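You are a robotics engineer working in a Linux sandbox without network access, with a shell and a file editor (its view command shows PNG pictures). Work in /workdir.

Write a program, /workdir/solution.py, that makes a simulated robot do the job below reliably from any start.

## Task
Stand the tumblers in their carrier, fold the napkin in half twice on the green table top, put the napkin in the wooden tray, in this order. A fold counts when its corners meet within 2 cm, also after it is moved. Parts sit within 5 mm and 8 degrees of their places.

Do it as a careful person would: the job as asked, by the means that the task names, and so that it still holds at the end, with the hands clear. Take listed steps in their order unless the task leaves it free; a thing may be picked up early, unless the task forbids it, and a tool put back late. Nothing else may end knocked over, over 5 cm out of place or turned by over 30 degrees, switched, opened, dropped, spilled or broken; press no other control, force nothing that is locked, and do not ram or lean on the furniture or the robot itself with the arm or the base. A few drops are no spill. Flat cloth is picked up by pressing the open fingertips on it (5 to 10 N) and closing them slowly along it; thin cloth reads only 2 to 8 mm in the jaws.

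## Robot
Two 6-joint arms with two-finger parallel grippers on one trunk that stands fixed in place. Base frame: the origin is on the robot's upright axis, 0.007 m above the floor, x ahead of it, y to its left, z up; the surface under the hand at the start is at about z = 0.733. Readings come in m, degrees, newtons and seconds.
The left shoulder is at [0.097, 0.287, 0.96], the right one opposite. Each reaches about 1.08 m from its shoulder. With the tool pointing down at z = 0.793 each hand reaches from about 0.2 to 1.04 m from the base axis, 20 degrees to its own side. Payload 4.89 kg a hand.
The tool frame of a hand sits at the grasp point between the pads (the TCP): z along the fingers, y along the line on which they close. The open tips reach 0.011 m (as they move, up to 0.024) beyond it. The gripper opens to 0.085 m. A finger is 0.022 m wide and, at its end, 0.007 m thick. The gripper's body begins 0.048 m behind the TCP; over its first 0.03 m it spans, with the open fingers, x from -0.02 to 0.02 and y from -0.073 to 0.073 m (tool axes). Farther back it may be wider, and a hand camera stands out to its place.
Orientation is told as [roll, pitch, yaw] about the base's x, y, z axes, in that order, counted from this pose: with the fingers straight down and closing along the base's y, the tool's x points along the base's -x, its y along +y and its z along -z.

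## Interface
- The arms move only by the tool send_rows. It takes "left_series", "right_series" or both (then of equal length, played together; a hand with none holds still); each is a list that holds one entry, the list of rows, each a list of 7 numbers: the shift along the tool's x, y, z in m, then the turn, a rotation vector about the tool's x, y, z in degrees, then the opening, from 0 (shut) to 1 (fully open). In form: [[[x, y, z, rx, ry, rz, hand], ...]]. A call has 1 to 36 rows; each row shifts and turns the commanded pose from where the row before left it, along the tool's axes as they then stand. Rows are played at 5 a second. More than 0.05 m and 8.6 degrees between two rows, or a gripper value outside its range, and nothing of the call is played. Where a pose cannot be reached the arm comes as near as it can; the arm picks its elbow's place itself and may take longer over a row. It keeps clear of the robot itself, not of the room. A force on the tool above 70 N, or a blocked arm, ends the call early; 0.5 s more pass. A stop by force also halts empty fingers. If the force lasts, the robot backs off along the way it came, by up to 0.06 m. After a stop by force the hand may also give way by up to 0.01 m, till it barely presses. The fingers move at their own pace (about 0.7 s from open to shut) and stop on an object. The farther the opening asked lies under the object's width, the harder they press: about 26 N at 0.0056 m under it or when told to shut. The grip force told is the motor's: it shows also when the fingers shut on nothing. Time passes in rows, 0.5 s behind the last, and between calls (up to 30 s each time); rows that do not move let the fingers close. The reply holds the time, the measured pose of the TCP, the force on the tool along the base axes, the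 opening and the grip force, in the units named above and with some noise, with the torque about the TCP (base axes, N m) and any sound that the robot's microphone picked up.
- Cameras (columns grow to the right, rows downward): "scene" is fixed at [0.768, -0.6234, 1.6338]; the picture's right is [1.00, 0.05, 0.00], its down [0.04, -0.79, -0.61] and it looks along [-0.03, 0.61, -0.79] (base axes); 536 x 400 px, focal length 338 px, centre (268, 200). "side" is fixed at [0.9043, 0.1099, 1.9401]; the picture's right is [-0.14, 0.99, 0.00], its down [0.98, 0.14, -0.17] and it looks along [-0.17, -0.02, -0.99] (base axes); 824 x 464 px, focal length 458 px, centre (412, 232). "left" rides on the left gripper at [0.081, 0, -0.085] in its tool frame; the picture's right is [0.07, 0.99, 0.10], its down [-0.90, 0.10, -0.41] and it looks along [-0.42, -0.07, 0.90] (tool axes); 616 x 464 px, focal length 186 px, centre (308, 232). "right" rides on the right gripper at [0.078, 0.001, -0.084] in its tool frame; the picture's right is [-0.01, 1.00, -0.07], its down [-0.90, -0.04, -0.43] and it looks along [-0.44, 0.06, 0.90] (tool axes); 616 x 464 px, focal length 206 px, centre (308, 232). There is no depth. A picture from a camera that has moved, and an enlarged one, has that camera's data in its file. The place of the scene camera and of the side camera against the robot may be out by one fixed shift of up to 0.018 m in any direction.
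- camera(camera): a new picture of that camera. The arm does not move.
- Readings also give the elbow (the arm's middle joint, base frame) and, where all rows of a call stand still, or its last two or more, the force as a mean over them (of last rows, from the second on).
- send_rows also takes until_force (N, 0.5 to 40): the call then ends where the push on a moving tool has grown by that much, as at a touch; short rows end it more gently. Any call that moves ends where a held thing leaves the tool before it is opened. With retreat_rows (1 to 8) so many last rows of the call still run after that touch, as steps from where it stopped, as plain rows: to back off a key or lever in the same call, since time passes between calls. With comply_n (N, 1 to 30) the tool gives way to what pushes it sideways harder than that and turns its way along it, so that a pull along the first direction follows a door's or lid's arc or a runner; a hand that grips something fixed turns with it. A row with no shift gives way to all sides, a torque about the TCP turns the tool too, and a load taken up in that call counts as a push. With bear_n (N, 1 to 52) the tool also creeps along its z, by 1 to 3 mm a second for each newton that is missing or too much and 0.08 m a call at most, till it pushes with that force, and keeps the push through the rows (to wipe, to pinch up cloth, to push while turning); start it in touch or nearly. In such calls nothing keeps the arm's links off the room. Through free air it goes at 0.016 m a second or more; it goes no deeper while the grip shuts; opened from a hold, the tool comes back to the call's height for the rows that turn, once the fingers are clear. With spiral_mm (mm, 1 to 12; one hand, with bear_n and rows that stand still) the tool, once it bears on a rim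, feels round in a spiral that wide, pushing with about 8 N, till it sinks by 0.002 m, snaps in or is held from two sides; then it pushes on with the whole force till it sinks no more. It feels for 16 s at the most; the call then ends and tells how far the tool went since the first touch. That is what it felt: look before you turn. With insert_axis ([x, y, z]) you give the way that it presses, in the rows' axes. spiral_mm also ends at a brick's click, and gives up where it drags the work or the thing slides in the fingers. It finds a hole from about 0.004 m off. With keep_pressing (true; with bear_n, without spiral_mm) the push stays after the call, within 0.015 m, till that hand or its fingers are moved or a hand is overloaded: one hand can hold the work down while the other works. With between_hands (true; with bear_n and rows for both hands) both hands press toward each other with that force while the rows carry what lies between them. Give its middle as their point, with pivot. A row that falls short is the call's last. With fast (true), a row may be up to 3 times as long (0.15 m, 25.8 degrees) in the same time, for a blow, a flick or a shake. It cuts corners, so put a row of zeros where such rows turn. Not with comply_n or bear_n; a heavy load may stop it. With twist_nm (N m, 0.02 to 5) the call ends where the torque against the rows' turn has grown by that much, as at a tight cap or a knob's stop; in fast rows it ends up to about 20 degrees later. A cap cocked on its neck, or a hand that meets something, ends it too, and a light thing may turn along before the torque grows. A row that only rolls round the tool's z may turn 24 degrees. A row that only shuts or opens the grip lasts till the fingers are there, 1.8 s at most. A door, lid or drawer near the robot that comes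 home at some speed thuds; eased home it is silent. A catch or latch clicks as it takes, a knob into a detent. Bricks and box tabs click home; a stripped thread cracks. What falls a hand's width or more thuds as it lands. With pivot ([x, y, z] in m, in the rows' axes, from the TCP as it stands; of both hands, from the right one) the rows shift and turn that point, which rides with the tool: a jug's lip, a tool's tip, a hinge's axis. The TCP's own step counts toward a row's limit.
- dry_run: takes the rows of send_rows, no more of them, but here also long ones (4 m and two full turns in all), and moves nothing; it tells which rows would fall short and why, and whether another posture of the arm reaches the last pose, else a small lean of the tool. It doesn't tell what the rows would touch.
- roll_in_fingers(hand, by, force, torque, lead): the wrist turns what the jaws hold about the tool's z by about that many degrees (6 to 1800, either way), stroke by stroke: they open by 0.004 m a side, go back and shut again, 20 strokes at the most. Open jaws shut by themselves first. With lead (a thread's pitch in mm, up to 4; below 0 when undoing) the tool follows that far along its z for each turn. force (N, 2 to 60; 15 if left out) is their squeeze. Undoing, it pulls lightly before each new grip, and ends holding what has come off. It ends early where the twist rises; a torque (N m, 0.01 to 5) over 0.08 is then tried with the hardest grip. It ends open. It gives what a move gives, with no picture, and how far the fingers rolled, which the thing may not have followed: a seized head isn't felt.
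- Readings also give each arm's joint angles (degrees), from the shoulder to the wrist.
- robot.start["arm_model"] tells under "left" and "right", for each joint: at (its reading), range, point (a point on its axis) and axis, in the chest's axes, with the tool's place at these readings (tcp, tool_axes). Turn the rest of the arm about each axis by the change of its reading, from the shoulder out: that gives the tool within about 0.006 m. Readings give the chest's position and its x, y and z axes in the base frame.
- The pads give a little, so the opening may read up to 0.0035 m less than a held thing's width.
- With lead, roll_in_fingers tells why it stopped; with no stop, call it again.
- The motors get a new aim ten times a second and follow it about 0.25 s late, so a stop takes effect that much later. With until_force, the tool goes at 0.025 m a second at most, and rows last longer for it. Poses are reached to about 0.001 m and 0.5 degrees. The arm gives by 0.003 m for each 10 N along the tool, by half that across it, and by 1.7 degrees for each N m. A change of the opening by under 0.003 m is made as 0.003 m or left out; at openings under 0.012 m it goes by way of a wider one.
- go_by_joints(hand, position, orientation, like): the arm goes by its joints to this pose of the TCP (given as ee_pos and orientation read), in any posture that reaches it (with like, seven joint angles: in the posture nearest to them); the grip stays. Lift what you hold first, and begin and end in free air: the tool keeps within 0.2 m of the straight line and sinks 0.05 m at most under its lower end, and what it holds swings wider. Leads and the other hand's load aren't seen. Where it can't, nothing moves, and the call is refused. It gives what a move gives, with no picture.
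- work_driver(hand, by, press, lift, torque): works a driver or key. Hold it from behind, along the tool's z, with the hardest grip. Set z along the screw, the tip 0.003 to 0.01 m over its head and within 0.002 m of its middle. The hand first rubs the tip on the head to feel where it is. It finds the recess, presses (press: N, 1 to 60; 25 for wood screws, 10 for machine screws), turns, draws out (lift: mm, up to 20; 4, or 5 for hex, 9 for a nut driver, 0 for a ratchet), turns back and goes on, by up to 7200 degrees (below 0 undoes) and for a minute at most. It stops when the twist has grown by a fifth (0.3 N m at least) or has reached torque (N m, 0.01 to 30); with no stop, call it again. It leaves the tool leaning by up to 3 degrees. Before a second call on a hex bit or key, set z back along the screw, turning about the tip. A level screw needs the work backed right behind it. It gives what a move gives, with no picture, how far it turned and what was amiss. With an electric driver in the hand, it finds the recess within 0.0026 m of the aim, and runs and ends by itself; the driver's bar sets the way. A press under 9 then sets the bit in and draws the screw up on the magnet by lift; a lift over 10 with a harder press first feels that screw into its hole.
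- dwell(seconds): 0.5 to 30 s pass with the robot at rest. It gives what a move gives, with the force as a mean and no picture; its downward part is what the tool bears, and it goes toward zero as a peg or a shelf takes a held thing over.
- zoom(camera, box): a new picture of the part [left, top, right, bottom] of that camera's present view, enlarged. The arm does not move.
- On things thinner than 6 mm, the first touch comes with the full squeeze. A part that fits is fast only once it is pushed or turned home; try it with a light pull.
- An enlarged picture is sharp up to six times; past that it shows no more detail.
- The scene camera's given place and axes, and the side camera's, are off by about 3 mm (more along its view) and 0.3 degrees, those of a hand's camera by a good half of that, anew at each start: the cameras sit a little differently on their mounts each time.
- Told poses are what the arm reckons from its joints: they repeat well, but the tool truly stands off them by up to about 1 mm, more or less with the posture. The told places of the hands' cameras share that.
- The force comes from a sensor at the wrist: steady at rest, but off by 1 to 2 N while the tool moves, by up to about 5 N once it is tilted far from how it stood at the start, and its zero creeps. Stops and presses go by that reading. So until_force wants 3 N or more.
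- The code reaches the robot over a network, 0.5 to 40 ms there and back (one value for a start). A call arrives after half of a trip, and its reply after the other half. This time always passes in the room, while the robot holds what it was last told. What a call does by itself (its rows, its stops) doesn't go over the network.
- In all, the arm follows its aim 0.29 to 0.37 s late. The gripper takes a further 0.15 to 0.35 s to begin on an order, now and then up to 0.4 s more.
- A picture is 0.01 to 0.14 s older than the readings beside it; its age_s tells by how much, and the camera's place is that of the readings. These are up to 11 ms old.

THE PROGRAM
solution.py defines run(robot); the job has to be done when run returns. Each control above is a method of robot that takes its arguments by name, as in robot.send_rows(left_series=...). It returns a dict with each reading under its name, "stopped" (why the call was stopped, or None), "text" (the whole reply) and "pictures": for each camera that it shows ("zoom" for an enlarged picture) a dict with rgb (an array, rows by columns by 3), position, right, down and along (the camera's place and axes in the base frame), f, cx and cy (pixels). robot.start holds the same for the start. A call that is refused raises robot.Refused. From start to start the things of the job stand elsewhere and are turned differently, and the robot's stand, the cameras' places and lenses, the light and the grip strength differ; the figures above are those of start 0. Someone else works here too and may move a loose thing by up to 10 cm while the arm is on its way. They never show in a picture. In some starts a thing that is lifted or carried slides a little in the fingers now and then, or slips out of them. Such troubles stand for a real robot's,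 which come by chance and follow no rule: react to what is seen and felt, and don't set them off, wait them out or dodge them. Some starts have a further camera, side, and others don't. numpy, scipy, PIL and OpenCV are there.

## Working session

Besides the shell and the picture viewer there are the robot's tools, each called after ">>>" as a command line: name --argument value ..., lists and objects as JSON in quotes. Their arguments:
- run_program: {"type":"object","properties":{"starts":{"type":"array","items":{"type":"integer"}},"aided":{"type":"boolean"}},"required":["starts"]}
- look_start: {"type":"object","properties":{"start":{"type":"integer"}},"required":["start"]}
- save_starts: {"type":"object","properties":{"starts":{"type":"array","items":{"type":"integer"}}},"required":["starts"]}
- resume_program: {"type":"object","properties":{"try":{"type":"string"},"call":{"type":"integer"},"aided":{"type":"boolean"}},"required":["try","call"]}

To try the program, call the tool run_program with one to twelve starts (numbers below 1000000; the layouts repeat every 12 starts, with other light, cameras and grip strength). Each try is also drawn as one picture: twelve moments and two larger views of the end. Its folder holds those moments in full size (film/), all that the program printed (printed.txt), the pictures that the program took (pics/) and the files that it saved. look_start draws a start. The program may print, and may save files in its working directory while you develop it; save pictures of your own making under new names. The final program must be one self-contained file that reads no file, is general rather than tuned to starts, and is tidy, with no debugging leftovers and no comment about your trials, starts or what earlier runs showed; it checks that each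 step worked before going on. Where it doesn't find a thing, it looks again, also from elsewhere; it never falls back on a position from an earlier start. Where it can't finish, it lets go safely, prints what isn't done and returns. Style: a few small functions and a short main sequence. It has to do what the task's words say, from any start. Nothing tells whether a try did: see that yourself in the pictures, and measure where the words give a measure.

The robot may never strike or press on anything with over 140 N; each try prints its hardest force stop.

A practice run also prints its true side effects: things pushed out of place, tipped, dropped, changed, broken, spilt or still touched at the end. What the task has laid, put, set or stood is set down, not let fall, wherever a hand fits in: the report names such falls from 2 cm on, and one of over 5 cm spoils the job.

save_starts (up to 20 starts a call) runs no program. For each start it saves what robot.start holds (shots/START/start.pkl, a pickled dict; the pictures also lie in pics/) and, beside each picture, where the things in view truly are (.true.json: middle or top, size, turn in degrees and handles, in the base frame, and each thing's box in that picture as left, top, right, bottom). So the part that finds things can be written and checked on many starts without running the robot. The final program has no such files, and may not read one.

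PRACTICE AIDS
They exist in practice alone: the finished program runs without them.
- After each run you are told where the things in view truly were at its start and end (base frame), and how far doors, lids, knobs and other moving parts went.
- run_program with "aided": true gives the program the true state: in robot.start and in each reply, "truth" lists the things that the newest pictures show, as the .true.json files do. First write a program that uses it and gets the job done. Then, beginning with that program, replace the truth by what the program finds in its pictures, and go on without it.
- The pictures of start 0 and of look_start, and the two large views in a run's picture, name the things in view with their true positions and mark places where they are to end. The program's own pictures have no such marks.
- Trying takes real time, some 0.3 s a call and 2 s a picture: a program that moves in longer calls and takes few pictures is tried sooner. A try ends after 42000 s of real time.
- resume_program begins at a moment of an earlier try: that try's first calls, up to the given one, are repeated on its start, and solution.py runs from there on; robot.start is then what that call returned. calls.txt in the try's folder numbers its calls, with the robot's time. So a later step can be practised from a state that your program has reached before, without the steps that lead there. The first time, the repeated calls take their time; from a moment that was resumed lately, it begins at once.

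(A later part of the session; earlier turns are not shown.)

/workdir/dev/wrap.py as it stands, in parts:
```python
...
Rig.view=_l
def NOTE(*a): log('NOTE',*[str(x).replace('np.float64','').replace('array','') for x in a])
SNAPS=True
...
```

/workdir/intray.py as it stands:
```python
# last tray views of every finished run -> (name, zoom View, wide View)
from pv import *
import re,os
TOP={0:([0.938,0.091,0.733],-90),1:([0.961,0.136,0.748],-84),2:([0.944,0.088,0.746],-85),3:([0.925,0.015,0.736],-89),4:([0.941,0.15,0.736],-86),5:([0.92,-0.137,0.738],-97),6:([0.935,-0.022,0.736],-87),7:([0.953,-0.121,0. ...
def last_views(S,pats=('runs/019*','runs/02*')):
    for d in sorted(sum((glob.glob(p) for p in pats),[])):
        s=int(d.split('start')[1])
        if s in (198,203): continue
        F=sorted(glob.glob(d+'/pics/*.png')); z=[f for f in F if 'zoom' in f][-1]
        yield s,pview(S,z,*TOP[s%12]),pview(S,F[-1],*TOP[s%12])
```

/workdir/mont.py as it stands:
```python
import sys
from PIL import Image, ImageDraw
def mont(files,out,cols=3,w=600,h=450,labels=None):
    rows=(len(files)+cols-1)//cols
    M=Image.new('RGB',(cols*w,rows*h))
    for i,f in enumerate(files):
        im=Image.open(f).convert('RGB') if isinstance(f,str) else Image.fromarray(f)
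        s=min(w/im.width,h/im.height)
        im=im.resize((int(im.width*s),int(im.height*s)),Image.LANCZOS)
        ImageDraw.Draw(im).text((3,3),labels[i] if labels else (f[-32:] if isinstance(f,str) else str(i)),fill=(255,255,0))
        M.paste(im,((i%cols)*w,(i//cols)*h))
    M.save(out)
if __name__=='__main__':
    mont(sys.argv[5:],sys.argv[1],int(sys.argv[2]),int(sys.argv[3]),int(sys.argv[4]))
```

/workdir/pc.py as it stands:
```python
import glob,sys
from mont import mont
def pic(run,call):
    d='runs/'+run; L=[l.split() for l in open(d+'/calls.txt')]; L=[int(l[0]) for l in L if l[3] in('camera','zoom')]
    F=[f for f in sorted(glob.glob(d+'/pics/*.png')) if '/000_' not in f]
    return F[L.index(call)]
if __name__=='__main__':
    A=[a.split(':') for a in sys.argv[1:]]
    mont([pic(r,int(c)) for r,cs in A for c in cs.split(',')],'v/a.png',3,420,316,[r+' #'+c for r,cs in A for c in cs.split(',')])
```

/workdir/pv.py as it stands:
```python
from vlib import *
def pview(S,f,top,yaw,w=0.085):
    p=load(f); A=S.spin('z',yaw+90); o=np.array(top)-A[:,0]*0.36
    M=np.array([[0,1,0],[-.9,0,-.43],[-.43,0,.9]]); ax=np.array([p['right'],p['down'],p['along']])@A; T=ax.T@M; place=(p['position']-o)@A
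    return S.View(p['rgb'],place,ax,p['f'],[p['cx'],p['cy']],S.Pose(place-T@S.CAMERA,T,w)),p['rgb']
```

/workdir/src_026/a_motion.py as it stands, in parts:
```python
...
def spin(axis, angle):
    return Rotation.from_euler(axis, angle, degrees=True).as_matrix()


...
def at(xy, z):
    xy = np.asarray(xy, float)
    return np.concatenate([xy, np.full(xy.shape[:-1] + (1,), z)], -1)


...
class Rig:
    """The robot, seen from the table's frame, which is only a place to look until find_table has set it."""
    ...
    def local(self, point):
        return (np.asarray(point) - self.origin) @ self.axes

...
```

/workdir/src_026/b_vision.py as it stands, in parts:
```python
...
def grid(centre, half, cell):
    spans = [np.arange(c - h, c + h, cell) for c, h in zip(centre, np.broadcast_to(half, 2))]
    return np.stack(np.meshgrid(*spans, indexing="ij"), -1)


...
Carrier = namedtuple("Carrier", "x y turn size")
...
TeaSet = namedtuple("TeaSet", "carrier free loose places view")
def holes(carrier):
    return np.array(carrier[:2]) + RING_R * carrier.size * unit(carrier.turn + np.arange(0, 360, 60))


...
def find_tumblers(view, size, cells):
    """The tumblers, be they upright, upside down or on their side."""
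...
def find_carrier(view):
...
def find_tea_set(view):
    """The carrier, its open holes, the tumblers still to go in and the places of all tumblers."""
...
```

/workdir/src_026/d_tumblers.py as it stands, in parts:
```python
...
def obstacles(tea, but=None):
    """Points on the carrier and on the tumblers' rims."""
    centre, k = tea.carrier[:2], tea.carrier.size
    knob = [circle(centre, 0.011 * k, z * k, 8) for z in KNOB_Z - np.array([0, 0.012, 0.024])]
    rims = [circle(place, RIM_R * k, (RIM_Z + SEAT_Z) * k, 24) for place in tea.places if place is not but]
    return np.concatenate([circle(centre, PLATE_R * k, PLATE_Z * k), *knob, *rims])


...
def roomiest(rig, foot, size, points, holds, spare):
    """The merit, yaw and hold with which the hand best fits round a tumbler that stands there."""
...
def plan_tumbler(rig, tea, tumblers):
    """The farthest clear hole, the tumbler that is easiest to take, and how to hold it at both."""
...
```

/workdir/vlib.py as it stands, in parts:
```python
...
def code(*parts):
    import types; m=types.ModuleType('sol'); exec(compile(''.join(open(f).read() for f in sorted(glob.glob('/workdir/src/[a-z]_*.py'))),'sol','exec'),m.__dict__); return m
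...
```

>>> run_program --starts '[248,249,250,251,252,253,254,255,256,257,258,259]'

```text
start 248: the program ran to its end; ended at 200 s after 112 calls; force stops 0; side effects: none; picture: runs/026_start248/film.png
truly, at the start (base frame, m): tumbler carrier middle [0.942, 0.376, 0.793], turned 86.0 degrees; steel tea tumbler middle [0.692, 0.306, 0.77], turned -13.0 degrees; steel tea tumbler middle [0.774, 0.495, 0.77], turned -135.0 degrees; steel tea tumbler middle [0.652, 0.426, 0.77], turned 81.0 degrees; steel tea tumbler middle [0.77, 0.232, 0.77], turned -125.0 degrees; steel tea tumbler middle [0.777, 0.334, 0.77], turned 173.0 degrees; steel tea tumbler middle [0.783, 0.413, 0.77], turned -83.0 degrees; napkin middle [0.883, 0.004, 0.737], its own corners [[0.692, 0.165, 0.737], [0.718, -0.186, 0.737], [1.075, -0.159, 0.737], [1.047, 0.193, 0.737]], 100% lying open; green table top top [1.003, 0.013, 0.736], turned -86.0 degrees; tea tray top [0.904, -0.365, 0.741], turned -116.0 degrees
truly, at the end (base frame, m): tumbler carrier middle [1.041, 0.382, 0.793], turned 85.0 degrees; steel tea tumbler middle [0.728, 0.369, 0.77], turned -7.0 degrees; steel tea tumbler middle [0.654, 0.523, 0.77], turned -123.0 degrees; steel tea tumbler middle [0.652, 0.426, 0.77], turned 81.0 degrees; steel tea tumbler middle [0.68, 0.204, 0.77], turned -125.0 degrees; steel tea tumbler middle [0.95, 0.538, 0.76], turned -94.0 degrees; steel tea tumbler middle [0.705, 0.629, 0.77], turned -113.0 degrees; napkin middle [0.883, 0.004, 0.737], its own corners [[0.692, 0.165, 0.737], [0.718, -0.186, 0.737], [1.075, -0.159, 0.737], [1.047, 0.193, 0.737]], 100% lying open; green table top top [1.003, 0.013, 0.736], turned -86.0 degrees; tea tray top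 [0.904, -0.365, 0.741], turned -116.0 degrees
Looking again, because the carrier is no longer where it was.
Looking again, because a hand did not get to its place.
Looking again, because a hand did not get to its place.
Looking again, because stopped in row 23 (left hand): the held thing left the tool; the commanded pose is now the measured one.
Not done, because a hand did not get to its place: the tumblers, the folds, the napkin in the tray.

start 249: the program ran to its end; ended at 79 s after 58 calls; force stops 0; side effects: none; picture: runs/026_start249/film.png
truly, at the start (base frame, m): tumbler carrier middle [0.967, 0.445, 0.803], turned -25.0 degrees; steel tea tumbler middle [0.643, 0.311, 0.781], turned 165.0 degrees; steel tea tumbler middle [0.606, 0.411, 0.781], turned 111.0 degrees; steel tea tumbler middle [0.602, 0.532, 0.781], turned -131.0 degrees; steel tea tumbler middle [0.785, 0.323, 0.781], turned -82.0 degrees; steel tea tumbler middle [0.666, 0.569, 0.781], turned -8.0 degrees; steel tea tumbler middle [0.778, 0.464, 0.781], turned -12.0 degrees; napkin middle [0.815, 0.099, 0.749], its own corners [[0.639, 0.258, 0.747], [0.666, -0.094, 0.747], [0.797, -0.003, 0.747], [0.995, 0.277, 0.76]], 82% lying open; green table top top [0.95, 0.105, 0.746], turned -86.0 degrees; tea tray top [0.809, -0.239, 0.751], turned -85.0 degrees
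truly, at the end (base frame, m): tumbler carrier middle [0.968, 0.445, 0.803], turned -25.0 degrees; steel tea tumbler middle [0.643, 0.311, 0.781], turned 165.0 degrees; steel tea tumbler middle [0.606, 0.411, 0.781], turned 111.0 degrees; steel tea tumbler middle [0.602, 0.532, 0.781], turned -131.0 degrees; steel tea tumbler middle [0.784, 0.32, 0.781], turned -83.0 degrees; steel tea tumbler middle [0.666, 0.569, 0.781], turned -8.0 degrees; steel tea tumbler middle [0.8, 0.37, 0.77], turned 72.0 degrees; napkin middle [0.815, 0.099, 0.749], its own corners [[0.639, 0.258, 0.747], [0.666, -0.094, 0.747], [0.797, -0.003, 0.747], [0.995, 0.277, 0.76]], 82% lying open; green table top top [0.95, 0.105, 0.746], turned -86.0 degrees; tea tray top [0.809, -0.239, 0.751], turned -85.0 degrees; wooden tray middle [0.809, -0.239, 0.757], turned -85.0 degrees
Looking again, because stopped in row 5 (left hand): the held thing left the tool; the commanded pose is now the measured one.
Looking again, because the tumbler is no longer where it was.
Looking again, because the tumbler is no longer where it was.
Looking again, because the tumbler is no longer where it was.
Not done, because the tumbler is no longer where it was: the tumblers, the folds, the napkin in the tray.

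start 250: the program ran to its end; ended at 361 s after 244 calls; force stops 0; side effects: none; picture: runs/026_start250/film.png
truly, at the start (base frame, m): tumbler carrier middle [0.922, 0.419, 0.803], turned 23.0 degrees; steel tea tumbler middle [0.868, 0.616, 0.78], turned -176.0 degrees; steel tea tumbler middle [0.675, 0.301, 0.78], turned 136.0 degrees; steel tea tumbler middle [0.681, 0.52, 0.78], turned -131.0 degrees; steel tea tumbler middle [0.764, 0.302, 0.78], turned -71.0 degrees; steel tea tumbler middle [0.758, 0.436, 0.78], turned -102.0 degrees; steel tea tumbler middle [0.692, 0.375, 0.78], turned 75.0 degrees; napkin middle [0.874, 0.071, 0.747], its own corners [[0.686, 0.236, 0.746], [0.706, -0.116, 0.746], [1.063, -0.095, 0.746], [1.042, 0.257, 0.746]], 99% lying open; green table top top [0.971, 0.083, 0.746], turned -89.0 degrees; tea tray top [0.877, -0.323, 0.751], turned -117.0 degrees
truly, at the end (base frame, m): tumbler carrier middle [0.924, 0.419, 0.803], turned 23.0 degrees; steel tea tumbler middle [0.983, 0.444, 0.784], turned 177.0 degrees; steel tea tumbler middle [0.867, 0.394, 0.784], turned 93.0 degrees; steel tea tumbler middle [0.875, 0.457, 0.784], turned -129.0 degrees; steel tea tumbler middle [0.933, 0.481, 0.784], turned -120.0 degrees; steel tea tumbler middle [0.976, 0.381, 0.784], turned 12.0 degrees; steel tea tumbler middle [0.918, 0.357, 0.784], turned 88.0 degrees; napkin middle [0.879, -0.322, 0.753], its own corners [[0.913, -0.434, 0.753], [0.913, -0.433, 0.752], [0.916, -0.434, 0.751], [0.913, -0.432, 0.754]], 26% lying open; green table top top [0.971, 0.083, 0.746], turned -89.0 degrees; tea tray top [0.877, -0.323, 0.751], turned -117.0 degrees

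start 251: the program ran to its end; ended at 375 s after 244 calls; force stops 0; side effects: none; picture: runs/026_start251/film.png
truly, at the start (base frame, m): tumbler carrier middle [0.898, 0.373, 0.797], turned 117.0 degrees; steel tea tumbler middle [0.604, 0.285, 0.774], turned -103.0 degrees; steel tea tumbler middle [0.612, 0.395, 0.774], turned -90.0 degrees; steel tea tumbler middle [0.599, 0.562, 0.774], turned -41.0 degrees; steel tea tumbler middle [0.708, 0.284, 0.774], turned -93.0 degrees; steel tea tumbler middle [0.752, 0.415, 0.774], turned -116.0 degrees; steel tea tumbler middle [0.75, 0.54, 0.774], turned -15.0 degrees; napkin middle [0.806, 0.069, 0.738], its own corners [[0.608, 0.222, 0.738], [0.65, -0.128, 0.738], [1.005, -0.085, 0.738], [0.962, 0.265, 0.738]], 100% lying open; green table top top [0.925, 0.084, 0.737], turned -83.0 degrees; tea tray top [0.854, -0.327, 0.742], turned -100.0 degrees
truly, at the end (base frame, m): tumbler carrier middle [0.9, 0.373, 0.797], turned 117.0 degrees; steel tea tumbler middle [0.864, 0.316, 0.778], turned -103.0 degrees; steel tea tumbler middle [0.868, 0.433, 0.778], turned -109.0 degrees; steel tea tumbler middle [0.834, 0.378, 0.778], turned 18.0 degrees; steel tea tumbler middle [0.931, 0.314, 0.778], turned -33.0 degrees; steel tea tumbler middle [0.968, 0.37, 0.778], turned -117.0 degrees; steel tea tumbler middle [0.936, 0.429, 0.778], turned -94.0 degrees; napkin middle [0.856, -0.328, 0.745], its own corners [[0.923, -0.423, 0.745], [0.926, -0.423, 0.744], [0.925, -0.424, 0.743], [0.919, -0.423, 0.747]], 26% lying open; green table top top [0.925, 0.084, 0.737], turned -83.0 degrees; tea tray top [0.854, -0.327, 0.742], turned -100.0 degrees; wooden tray middle [0.854, -0.327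, 0.748], turned -100.0 degrees

start 252: the program ran to its end; ended at 376 s after 252 calls; force stops 0; side effects: none; picture: runs/026_start252/film.png
truly, at the start (base frame, m): tumbler carrier middle [0.947, 0.45, 0.79], turned -45.0 degrees; steel tea tumbler middle [0.661, 0.309, 0.767], turned -81.0 degrees; steel tea tumbler middle [0.639, 0.391, 0.767], turned -85.0 degrees; steel tea tumbler middle [0.693, 0.631, 0.767], turned -56.0 degrees; steel tea tumbler middle [0.759, 0.311, 0.767], turned -90.0 degrees; steel tea tumbler middle [0.645, 0.514, 0.767], turned -174.0 degrees; steel tea tumbler middle [0.777, 0.533, 0.767], turned -83.0 degrees; napkin middle [0.823, 0.071, 0.734], its own corners [[0.645, 0.248, 0.733], [0.644, -0.104, 0.733], [1.001, -0.105, 0.733], [1.002, 0.247, 0.733]], 100% lying open; green table top top [0.938, 0.091, 0.733], turned -90.0 degrees; tea tray top [0.808, -0.297, 0.738], turned -103.0 degrees
truly, at the end (base frame, m): tumbler carrier middle [0.944, 0.452, 0.79], turned -45.0 degrees; steel tea tumbler middle [0.927, 0.392, 0.771], turned -39.0 degrees; steel tea tumbler middle [0.882, 0.434, 0.771], turned -139.0 degrees; steel tea tumbler middle [0.959, 0.514, 0.771], turned -104.0 degrees; steel tea tumbler middle [0.988, 0.408, 0.771], turned -48.0 degrees; steel tea tumbler middle [0.898, 0.497, 0.771], turned -175.0 degrees; steel tea tumbler middle [1.004, 0.469, 0.771], turned -101.0 degrees; napkin middle [0.808, -0.297, 0.74], its own corners [[0.865, -0.399, 0.74], [0.875, -0.396, 0.739], [0.871, -0.399, 0.738], [0.865, -0.399, 0.742]], 26% lying open; green table top top [0.938, 0.091, 0.733], turned -90.0 degrees; tea tray top [0.808, -0.297, 0.738], turned -103.0 degrees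; wooden tray middle [0.808, -0.297, 0.744], turned -103.0 degrees
Looking again, because the tumbler is no longer where it was.

start 253: the program ran to its end; ended at 371 s after 247 calls; force stops 0; side effects: none; picture: runs/026_start253/film.png
truly, at the start (base frame, m): tumbler carrier middle [0.913, 0.456, 0.805], turned -90.0 degrees; steel tea tumbler middle [0.657, 0.364, 0.783], turned -159.0 degrees; steel tea tumbler middle [0.599, 0.458, 0.783], turned 98.0 degrees; steel tea tumbler middle [0.777, 0.408, 0.783], turned 81.0 degrees; steel tea tumbler middle [0.81, 0.652, 0.783], turned 14.0 degrees; steel tea tumbler middle [0.664, 0.607, 0.783], turned -93.0 degrees; steel tea tumbler middle [0.691, 0.534, 0.783], turned -154.0 degrees; napkin middle [0.855, 0.113, 0.749], its own corners [[0.662, 0.272, 0.749], [0.693, -0.079, 0.749], [1.049, -0.047, 0.749], [1.017, 0.304, 0.749]], 100% lying open; green table top top [0.961, 0.137, 0.748], turned -84.0 degrees; tea tray top [0.843, -0.249, 0.753], turned -88.0 degrees; wooden tray middle [0.843, -0.249, 0.759], turned -88.0 degrees
truly, at the end (base frame, m): tumbler carrier middle [0.913, 0.456, 0.805], turned -90.0 degrees; steel tea tumbler middle [0.915, 0.393, 0.787], turned -122.0 degrees; steel tea tumbler middle [0.86, 0.425, 0.787], turned 122.0 degrees; steel tea tumbler middle [0.968, 0.488, 0.787], turned -39.0 degrees; steel tea tumbler middle [0.97, 0.425, 0.787], turned 127.0 degrees; steel tea tumbler middle [0.859, 0.487, 0.787], turned -94.0 degrees; steel tea tumbler middle [0.913, 0.52, 0.787], turned -179.0 degrees; napkin middle [0.841, -0.249, 0.756], its own corners [[0.76, -0.335, 0.755], [0.761, -0.335, 0.754], [0.762, -0.336, 0.754], [0.76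, -0.331, 0.758]], 26% lying open; green table top top [0.961, 0.137, 0.748], turned -84.0 degrees; tea tray top [0.843, -0.249, 0.753], turned -88.0 degrees

start 254: the program ran to its end; ended at 454 s after 298 calls; force stops 0; side effects: none; picture: runs/026_start254/film.png
truly, at the start (base frame, m): tumbler carrier middle [0.897, 0.402, 0.806], turned 96.0 degrees; steel tea tumbler middle [0.632, 0.297, 0.782], turned 51.0 degrees; steel tea tumbler middle [0.633, 0.41, 0.782], turned -87.0 degrees; steel tea tumbler middle [0.596, 0.617, 0.782], turned -85.0 degrees; steel tea tumbler middle [0.712, 0.308, 0.782], turned 178.0 degrees; steel tea tumbler middle [0.717, 0.458, 0.782], turned -83.0 degrees; steel tea tumbler middle [0.707, 0.575, 0.782], turned 101.0 degrees; napkin middle [0.817, 0.068, 0.747], its own corners [[0.622, 0.226, 0.747], [0.655, -0.125, 0.747], [1.011, -0.091, 0.747], [0.978, 0.26, 0.747]], 100% lying open; green table top top [0.944, 0.088, 0.746], turned -85.0 degrees; tea tray top [0.897, -0.291, 0.751], turned -57.0 degrees
truly, at the end (base frame, m): tumbler carrier middle [0.896, 0.403, 0.806], turned 96.0 degrees; steel tea tumbler middle [0.903, 0.337, 0.786], turned 95.0 degrees; steel tea tumbler middle [0.888, 0.468, 0.786], turned -133.0 degrees; steel tea tumbler middle [0.841, 0.364, 0.786], turned -79.0 degrees; steel tea tumbler middle [0.948, 0.442, 0.786], turned 76.0 degrees; steel tea tumbler middle [0.956, 0.377, 0.786], turned 25.0 degrees; steel tea tumbler middle [0.834, 0.43, 0.786], turned 127.0 degrees; napkin middle [0.896, -0.292, 0.755], its own corners [[0.87, -0.405, 0.754], [0.876, -0.408, 0.753], [0.873, -0.41, 0.751], [0.868, -0.401, 0.757]], 26% lying open; green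 table top top [0.944, 0.088, 0.746], turned -85.0 degrees; tea tray top [0.897, -0.291, 0.751], turned -57.0 degrees
Looking again, because the tumbler is not between the fingers.
Looking again, because stopped in row 8 (left hand): the held thing left the tool; the commanded pose is now the measured one.
Looking again, because stopped in row 8 (left hand): the held thing left the tool; the commanded pose is now the measured one.

start 255: the program ran to its end; ended at 364 s after 245 calls; force stops 0; side effects: none; picture: runs/026_start255/film.png
truly, at the start (base frame, m): tumbler carrier middle [0.892, 0.333, 0.792], turned -178.0 degrees; steel tea tumbler middle [0.654, 0.296, 0.77], turned 33.0 degrees; steel tea tumbler middle [0.694, 0.414, 0.77], turned -177.0 degrees; steel tea tumbler middle [0.617, 0.432, 0.77], turned -35.0 degrees; steel tea tumbler middle [0.721, 0.251, 0.77], turned -113.0 degrees; steel tea tumbler middle [0.736, 0.344, 0.77], turned -83.0 degrees; steel tea tumbler middle [0.818, 0.57, 0.77], turned 51.0 degrees; napkin middle [0.802, 0.025, 0.739], its own corners [[0.624, 0.186, 0.736], [0.647, -0.171, 0.739], [0.9, 0.051, 0.738], [0.981, 0.191, 0.736]], 83% lying open; green table top top [0.925, 0.015, 0.736], turned -89.0 degrees; tea tray top [0.859, -0.317, 0.741], turned -82.0 degrees
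truly, at the end (base frame, m): tumbler carrier middle [0.892, 0.332, 0.792], turned -178.0 degrees; steel tea tumbler middle [0.862, 0.276, 0.774], turned 45.0 degrees; steel tea tumbler middle [0.858, 0.385, 0.774], turned 171.0 degrees; steel tea tumbler middle [0.829, 0.331, 0.774], turned 32.0 degrees; steel tea tumbler middle [0.924, 0.279, 0.774], turned -42.0 degrees; steel tea tumbler middle [0.955, 0.334, 0.774], turned -28.0 degrees; steel tea tumbler middle [0.921, 0.389, 0.774], turned -20.0 degrees; napkin middle [0.859, -0.316, 0.743], its own corners [[0.79, -0.408, 0.743], [0.79, -0.412, 0.742], [0.794, -0.413, 0.741], [0.79, -0.404, 0.749]], 26% lying open; green table top top [0.925, 0.015, 0.736], turned -89.0 degrees; tea tray top [0.859, -0.317, 0.741], turned -82.0 degrees; wooden tray middle [0.859, -0.317, 0.747], turned -82.0 degrees

start 256: the program ran to its end; ended at 401 s after 261 calls; force stops 0; side effects: none; picture: runs/026_start256/film.png
truly, at the start (base frame, m): tumbler carrier middle [0.889, 0.51, 0.793], turned -154.0 degrees; steel tea tumbler middle [0.633, 0.362, 0.771], turned 144.0 degrees; steel tea tumbler middle [0.612, 0.457, 0.771], turned -107.0 degrees; steel tea tumbler middle [0.6, 0.536, 0.771], turned -78.0 degrees; steel tea tumbler middle [0.736, 0.363, 0.771], turned -72.0 degrees; steel tea tumbler middle [0.691, 0.477, 0.771], turned 61.0 degrees; steel tea tumbler middle [0.727, 0.593, 0.771], turned -2.0 degrees; napkin middle [0.88, 0.134, 0.737], its own corners [[0.688, 0.294, 0.737], [0.717, -0.057, 0.737], [1.073, -0.026, 0.737], [1.043, 0.325, 0.737]], 100% lying open; green table top top [0.941, 0.15, 0.736], turned -86.0 degrees; tea tray top [0.815, -0.229, 0.741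], turned -120.0 degrees; wooden tray middle [0.815, -0.229, 0.746], turned -120.0 degrees
truly, at the end (base frame, m): tumbler carrier middle [0.932, 0.468, 0.793], turned -154.0 degrees; steel tea tumbler middle [0.927, 0.405, 0.775], turned 179.0 degrees; steel tea tumbler middle [0.879, 0.504, 0.775], turned -76.0 degrees; steel tea tumbler middle [0.875, 0.439, 0.775], turned -125.0 degrees; steel tea tumbler middle [0.99, 0.497, 0.775], turned -79.0 degrees; steel tea tumbler middle [0.983, 0.433, 0.775], turned -179.0 degrees; steel tea tumbler middle [0.935, 0.532, 0.775], turned -49.0 degrees; napkin middle [0.813, -0.229, 0.743], its own corners [[0.845, -0.339, 0.743], [0.846, -0.343, 0.742], [0.846, -0.343, 0.741], [0.84, -0.339, 0.746]], 27% lying open; green table top top [0.941, 0.15, 0.736], turned -86.0 degrees; tea tray top [0.815, -0.229, 0.741], turned -120.0 degrees; wooden tray middle [0.815, -0.229, 0.746], turned -120.0 degrees
Looking again, because the carrier is no longer where it was.

start 257: the program ran to its end; ended at 361 s after 233 calls; force stops 0; side effects: none; picture: runs/026_start257/film.png
truly, at the start (base frame, m): tumbler carrier middle [0.938, 0.169, 0.794], turned -67.0 degrees; steel tea tumbler middle [0.669, 0.13, 0.772], turned 163.0 degrees; steel tea tumbler middle [0.693, 0.472, 0.772], turned 13.0 degrees; steel tea tumbler middle [0.697, 0.291, 0.772], turned -92.0 degrees; steel tea tumbler middle [0.91, 0.381, 0.772], turned -127.0 degrees; steel tea tumbler middle [0.766, 0.174, 0.772], turned -95.0 degrees; steel tea tumbler middle [0.814, 0.369, 0.772], turned -83.0 degrees; napkin middle [0.791, -0.124, 0.741], its own corners [[0.645, 0.073, 0.739], [0.604, -0.278, 0.739],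 [0.959, -0.311, 0.746], [0.845, 0.016, 0.742]], 86% lying open; green table top top [0.921, -0.137, 0.738], turned -97.0 degrees; tea tray top [0.837, -0.527, 0.743], turned -74.0 degrees; wooden tray middle [0.837, -0.527, 0.749], turned -74.0 degrees
truly, at the end (base frame, m): tumbler carrier middle [0.937, 0.169, 0.794], turned -67.0 degrees; steel tea tumbler middle [0.96, 0.111, 0.776], turned -148.0 degrees; steel tea tumbler middle [0.876, 0.178, 0.776], turned 15.0 degrees; steel tea tumbler middle [0.899, 0.121, 0.776], turned -77.0 degrees; steel tea tumbler middle [0.974, 0.217, 0.776], turned 172.0 degrees; steel tea tumbler middle [1.0, 0.16, 0.776], turned -119.0 degrees; steel tea tumbler middle [0.915, 0.226, 0.776], turned -94.0 degrees; napkin middle [0.839, -0.526, 0.745], its own corners [[0.788, -0.628, 0.746], [0.784, -0.632, 0.745], [0.785, -0.632, 0.744], [0.784, -0.625, 0.747]], 26% lying open; green table top top [0.921, -0.137, 0.738], turned -97.0 degrees; tea tray top [0.837, -0.527, 0.743], turned -74.0 degrees; wooden tray middle [0.837, -0.527, 0.749], turned -74.0 degrees

start 258: the program ran to its end; ended at 384 s after 244 calls; force stops 0; side effects: none; picture: runs/026_start258/film.png
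truly, at the start (base frame, m): tumbler carrier middle [0.96, 0.389, 0.8], turned -152.0 degrees; steel tea tumbler middle [0.759, 0.203, 0.775], turned -69.0 degrees; steel tea tumbler middle [0.623, 0.185, 0.775], turned -136.0 degrees; steel tea tumbler middle [0.599, 0.406, 0.775], turned 142.0 degrees; steel tea tumbler middle [0.609, 0.304, 0.775], turned -80.0 degrees; steel tea tumbler middle [0.741, 0.301, 0.775], turned -28.0 degrees; steel tea tumbler middle [0.707, 0.477, 0.775], turned -39.0 degrees; napkin middle [0.836, -0.034, 0.737], its own corners [[0.642, 0.124, 0.737], [0.674, -0.226, 0.737], [1.03, -0.194, 0.737], [0.997, 0.157, 0.737]], 99% lying open; green table top top [0.935, -0.022, 0.736], turned -87.0 degrees; tea tray top [0.842, -0.39, 0.741], turned -90.0 degrees
truly, at the end (base frame, m): tumbler carrier middle [0.96, 0.389, 0.8], turned -152.0 degrees; steel tea tumbler middle [0.963, 0.459, 0.779], turned -116.0 degrees; steel tea tumbler middle [0.896, 0.355, 0.779], turned -172.0 degrees; steel tea tumbler middle [0.899, 0.428, 0.779], turned 138.0 degrees; steel tea tumbler middle [0.956, 0.317, 0.779], turned -46.0 degrees; steel tea tumbler middle [1.019, 0.35, 0.779], turned 96.0 degrees; steel tea tumbler middle [1.025, 0.422, 0.779], turned -46.0 degrees; napkin middle [0.845, -0.39, 0.744], its own corners [[0.924, -0.471, 0.747], [0.926, -0.473, 0.744], [0.93, -0.472, 0.741], [0.921, -0.472, 0.748]], 26% lying open; green table top top [0.935, -0.022, 0.736], turned -87.0 degrees; tea tray top [0.842, -0.39, 0.741], turned -90.0 degrees; wooden tray middle [0.842, -0.39, 0.747], turned -90.0 degrees

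start 259: the program ran to its end; ended at 526 s after 316 calls; force stops 0; side effects: none; picture: runs/026_start259/film.png
truly, at the start (base frame, m): tumbler carrier middle [0.942, 0.331, 0.792], turned 148.0 degrees; steel tea tumbler middle [0.672, 0.128, 0.768], turned -131.0 degrees; steel tea tumbler middle [0.719, 0.492, 0.768], turned 36.0 degrees; steel tea tumbler middle [0.669, 0.22, 0.768], turned -150.0 degrees; steel tea tumbler middle [0.791, 0.148, 0.768], turned -135.0 degrees; steel tea tumbler middle [0.737, 0.361, 0.768], turned 99.0 degrees; steel tea tumbler middle [0.926, 0.158, 0.768], turned 81.0 degrees; napkin middle [0.855, -0.132, 0.732], its own corners [[0.686, 0.052, 0.732], [0.668, -0.299, 0.732], [1.025, -0.317, 0.732], [1.042, 0.036, 0.732]], 99% lying open; green table top top [0.953, -0.121, 0.731], turned -93.0 degrees; tea tray top [0.878, -0.514, 0.736], turned -53.0 degrees
truly, at the end (base frame, m): tumbler carrier middle [0.942, 0.33, 0.792], turned 148.0 degrees; steel tea tumbler middle [0.882, 0.298, 0.772], turned -131.0 degrees; steel tea tumbler middle [0.944, 0.398, 0.772], turned -6.0 degrees; steel tea tumbler middle [0.939, 0.262, 0.772], turned -96.0 degrees; steel tea tumbler middle [0.999, 0.293, 0.772], turned -27.0 degrees; steel tea tumbler middle [1.003, 0.363, 0.772], turned 87.0 degrees; steel tea tumbler middle [0.886, 0.367, 0.772], turned 151.0 degrees; napkin middle [0.88, -0.512, 0.74], its own corners [[0.866, -0.629, 0.738], [0.864, -0.629, 0.738], [0.865, -0.63, 0.737], [0.863, -0.627, 0.742]], 26% lying open; green table top top [0.953, -0.121, 0.731], turned -93.0 degrees; tea tray top [0.878, -0.514, 0.736], turned -53.0 degrees
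Looking again, because stopped in row 6 (left hand): the held thing left the tool; the commanded pose is now the measured one.
Looking again, because the tumbler is no longer where it was.
```

```bash
cd /workdir; for s in 248 249 256; do echo; echo $s; awk '{printf "%s:%s ", $1, substr($4,1,1)}' runs/026_start$s/calls.txt | cut -c70-400; done; python3 pc.py 026_start249:21,32,34 026_start248:21,29 026_start256:29
```

```text
248
c 17:s 18:s 19:s 20:c 21:z 22:s 23:c 24:s 25:s 26:s 27:s 28:s 29:c 30:s 31:s 32:s 33:s 34:s 35:s 36:s 37:s 38:c 39:z 40:s 41:c 42:s 43:s 44:s 45:s 46:s 47:c 48:s 49:s 50:s 51:s 52:s 53:s 54:s 55:s 56:s 57:s 58:c 59:z 60:s 61:c 62:s 63:s 64:s 65:s 66:s 67:c 68:s 69:s 70:s 71:s 72:s 73:s 74:s 75:s 76:s 77:s 78:c 79:z 80:s 81:c 82:s

249
c 17:s 18:s 19:s 20:c 21:z 22:s 23:c 24:s 25:s 26:s 27:s 28:s 29:s 30:s 31:s 32:c 33:z 34:s 35:c 36:s 37:s 38:s 39:c 40:z 41:s 42:c 43:s 44:s 45:s 46:c 47:z 48:s 49:c 50:s 51:s 52:s 53:c 54:z 55:s 56:c 57:s 58:s 

256
c 17:s 18:s 19:s 20:c 21:z 22:s 23:c 24:s 25:s 26:s 27:s 28:s 29:c 30:s 31:s 32:s 33:s 34:s 35:s 36:s 37:s 38:c 39:z 40:s 41:c 42:s 43:s 44:s 45:s 46:s 47:c 48:s 49:s 50:s 51:s 52:s 53:c 54:z 55:s 56:c 57:s 58:s 59:s 60:s 61:s 62:c 63:s 64:s 65:s 66:s 67:s 68:c 69:z 70:s 71:c 72:s 73:s 74:s 75:s 76:s 77:c 78:s 79:s 80:s 81:s 82:sTraceback (most recent call last):
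  File "/workdir/pc.py", line 9, in <module>
    mont([pic(r,int(c)) for r,cs in A for c in cs.split(',')],'v/a.png',3,420,316,[r+' #'+c for r,cs in A for c in cs.split(',')])
          ~~~^^^^^^^^^^
  File "/workdir/pc.py", line 6, in pic
    return F[L.index(call)]
             ~~~~~~~^^^^^^
ValueError: 34 is not in list
```

View /workdir/v/a.png

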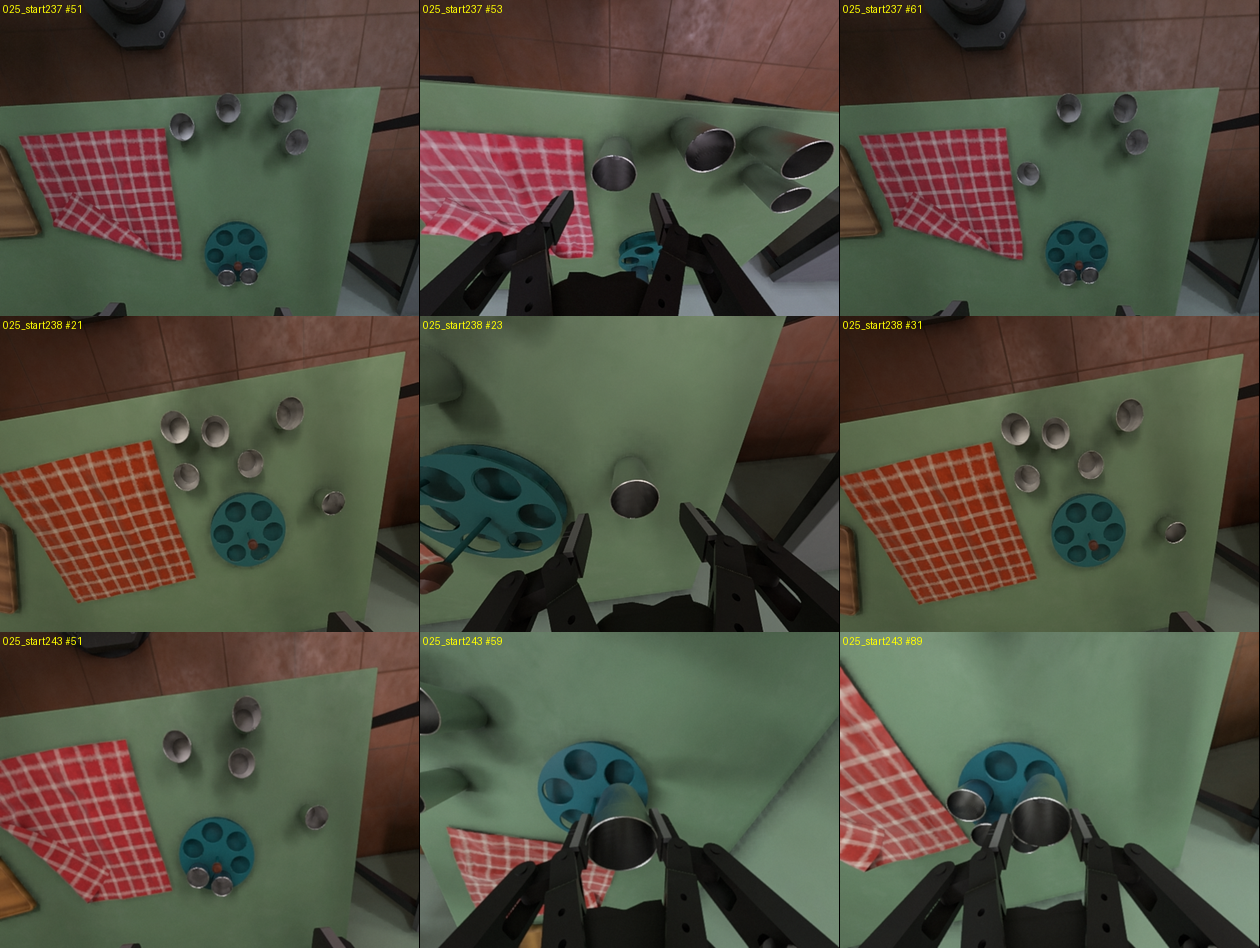

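```bash
cd /workdir && python3 pc.py 026_start249:33,35,42 026_start248:29,39 026_start256:29 && cat > q1.py <<'E'
from intray import *
from pc import pic
S=code()
def V(s,c,w=0.085,run='026'): return pview(S,pic('%s_start%d'%(run,s),c),*TOP[s%12],w)[0]
def L(s,p):
    top,yaw=TOP[s%12]; A=S.spin('z',yaw+90); o=np.array(top)-A[:,0]*0.36
    return ((np.append(p[:2],top[2])-o)@A)[:2]
def mkrig(s):
    top,yaw=TOP[s%12]
    class R: start={}
    rig=S.Rig(R); rig.axes=S.spin('z',yaw+90); rig.origin=np.array(top)-rig.axes[:,0]*0.36; return rig
if __name__=='__main__':
    print('true up',L(249,[0.784,0.32]),'lying',L(249,[0.8,0.37]))
    tea=S.find_tea_set(V(249,33)); print(tea.carrier,*tea.loose,sep='\n')
    t=S.plan_tumbler(mkrig(249),tea,[t for t in tea.loose if not t.tilt]); print(t)
    for c in (35,42,49,56): print(S.find_tumblers(V(249,c,0.073),tea.carrier.size,S.grid(t[0].place,0.06,0.001)))
    for s,p in ((248,[1.041,.382]),(256,[.932,.468])): print(S.find_carrier(V(s,29,0.053)),L(s,p))
E
python3 q1.py | sed 's/np.float64//g; s/array//g'
```

```text
true up [0.2093 0.2251] lying [0.2288 0.2738]
Carrier(x=(0.4017462234381243), y=(0.3340645526978831), turn=(31.044784546551767), size=(0.959517846380435))
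Tumbler(place=([0.038 , 0.3261]), tilt=0, mouth=0)
Tumbler(place=([0.11  , 0.4781]), tilt=0, mouth=0)
Tumbler(place=([0.068 , 0.2241]), tilt=0, mouth=0)
Tumbler(place=([0.044 , 0.4461]), tilt=0, mouth=0)
Tumbler(place=([0.21  , 0.2241]), tilt=0, mouth=0)
Tumbler(place=([0.23  , 0.2701]), tilt=86, mouth=330)
(Tumbler(place=([0.21  , 0.2241]), tilt=0, mouth=0), 42, ([0.4572, 0.3034]), 6, (20, 0.018))
[Tumbler(place=([0.249 , 0.2501]), tilt=86, mouth=90), Tumbler(place=([0.213 , 0.2501]), tilt=86, mouth=90)]
[Tumbler(place=([0.249 , 0.2501]), tilt=86, mouth=90), Tumbler(place=([0.212 , 0.2501]), tilt=86, mouth=90)]
[Tumbler(place=([0.249 , 0.2501]), tilt=86, mouth=90), Tumbler(place=([0.213 , 0.2511]), tilt=86, mouth=90)]
[Tumbler(place=([0.249 , 0.2501]), tilt=86, mouth=90), Tumbler(place=([0.212 , 0.2501]), tilt=86, mouth=90)]
Carrier(x=(0.42481212719029426), y=(0.36623005642693446), turn=(21.783119446376084), size=(0.9661170869981979)) [0.4236 0.3655]
Carrier(x=(0.3751611155304988), y=(0.31730523974848773), turn=(22.66488884783812), size=(0.9744075798280523)) [0.3732 0.3179]
```

View /workdir/v/a.png

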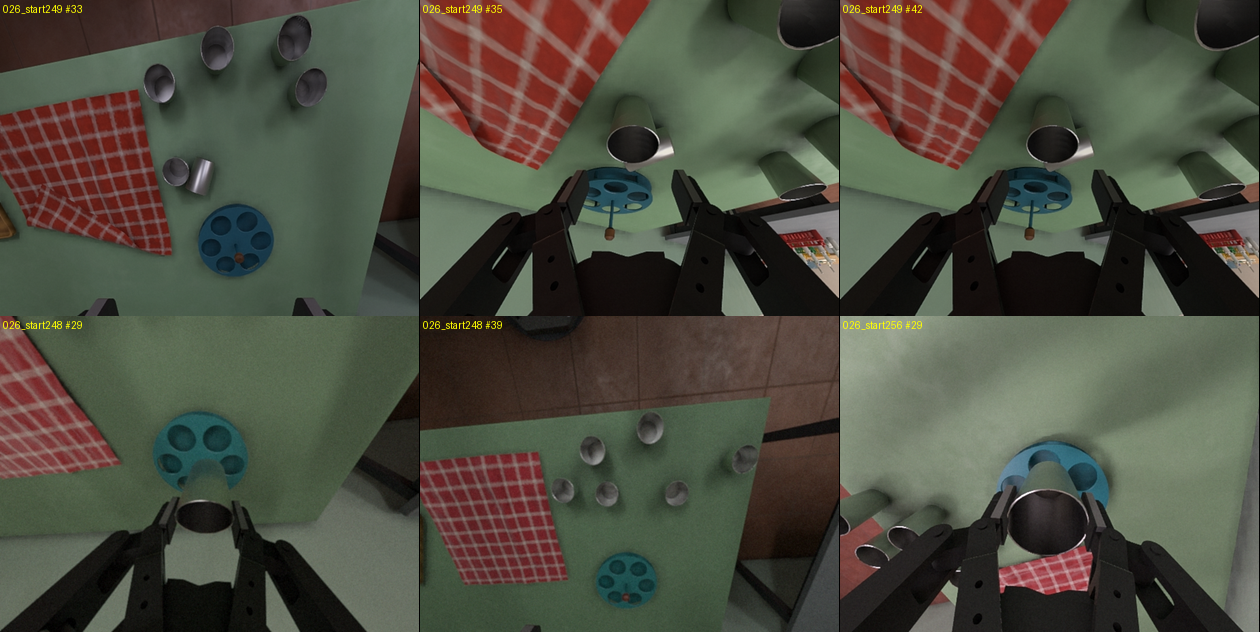

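```bash
cd /workdir && cat dev/t3.py; cat > q2.py <<'E'
from q1 import *
rig=mkrig(248); sh=rig.local([0.06,0.42,0])[:2]
holds=[(lean, depth) for lean in range(-30, 31, 5) for depth in (0.018, 0.028)]
for k in (0.95,1.07):
 for d in (0.86,0.88,0.90,0.92,0.93,0.94,0.95,0.96):
  out=[]
  for turn in (0,10,20,30):
    c=S.Carrier(*(sh+[d,0]),turn,k); H=S.holes(c); o=np.argsort(-H[:,0]); res=[]
    for n in (0,1,2):
        tea=S.TeaSet(c,[],[],list(H[o[:n]]),None); pts=S.obstacles(tea)
        res.append(S.roomiest(rig,S.at(H[o[n]],S.SEAT_Z),k,pts,holds,0.007))
    m=min(res); out.append('%.1f(%d)'%(m[0]*1e3,m[2][0]))
  print(k,d,*out)
for s,p in {0:[.947,.45],1:[.914,.455],6:[.96,.389],8:[.942,.376],9:[.967,.445],5:[.938,.168],7:[.942,.331]}.items(): print(s,round(np.hypot(p[0]-.06,p[1]-.42),3),end='; ')
E
python3 q2.py
```

```text
# ---- experiment: tumblers only, with made-up slips during the lift
_lift=lift; COUNT=[0]
def lift(rig):
    COUNT[0]+=1
    if COUNT[0] in (2,5):
        p=rig.pose(HAND); h=np.random.default_rng(int(p.tcp[1]*1e5)%1000).uniform(0.02,0.06); log('MADE SLIP',h)
        rig.move({HAND:shifted(p,UP*h)},{HAND:Pose(p.tcp+UP*0.15,spin('y',50 if COUNT[0]==2 else 0)@spin('x',50 if COUNT[0]==5 else 0)@p.axes,0.075)},step=0.02)
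        raise Trouble('made slip')
    _lift(rig)
def _run(robot):
    rig=Rig(robot); find_table(rig); park(rig,'right'); persist(rig,20,stand_tumbler); print('DONE')
0.95 0.86 14.2(10) 14.2(10) 14.2(10) 16.0(-10)
0.95 0.88 11.2(15) 11.1(15) 10.8(15) 12.0(-20)
0.95 0.9 5.5(20) 6.5(20) 4.9(-30) 3.5(15)
0.95 0.92 1.1(25) 2.3(25) 1.7(25) 2.0(20)
0.95 0.93 -1.0(25) 0.9(25) 1.3(25) 1.3(25)
0.95 0.94 -4.0(30) -2.7(30) -2.1(30) 1.3(25)
0.95 0.95 -5.3(30) -4.6(30) -3.0(30) -2.7(30)
0.95 0.96 -1000.0(-30) -1000.0(-30) -1000.0(-30) -2.7(30)
1.07 0.86 6.3(10) 7.1(10) 9.1(10) 15.4(-15)
1.07 0.88 -0.1(20) 1.5(20) 4.1(15) 6.3(-25)
1.07 0.9 -5.1(30) -1.1(25) 1.7(20) 2.1(20)
1.07 0.92 -6.4(25) -6.5(30) -3.0(30) -1.9(25)
1.07 0.93 -7.0(30) -8.6(30) -3.0(30) -1.9(25)
1.07 0.94 -10.0(30) -10.9(30) -6.5(30) -4.6(30)
1.07 0.95 -1000.0(-30) -1000.0(-30) -1000.0(-30) -11.5(30)
1.07 0.96 -1000.0(-30) -1000.0(-30) -1000.0(-30) -1000.0(-30)
0 0.888; 1 0.855; 6 0.901; 8 0.883; 9 0.907; 5 0.913; 7 0.886; 
```

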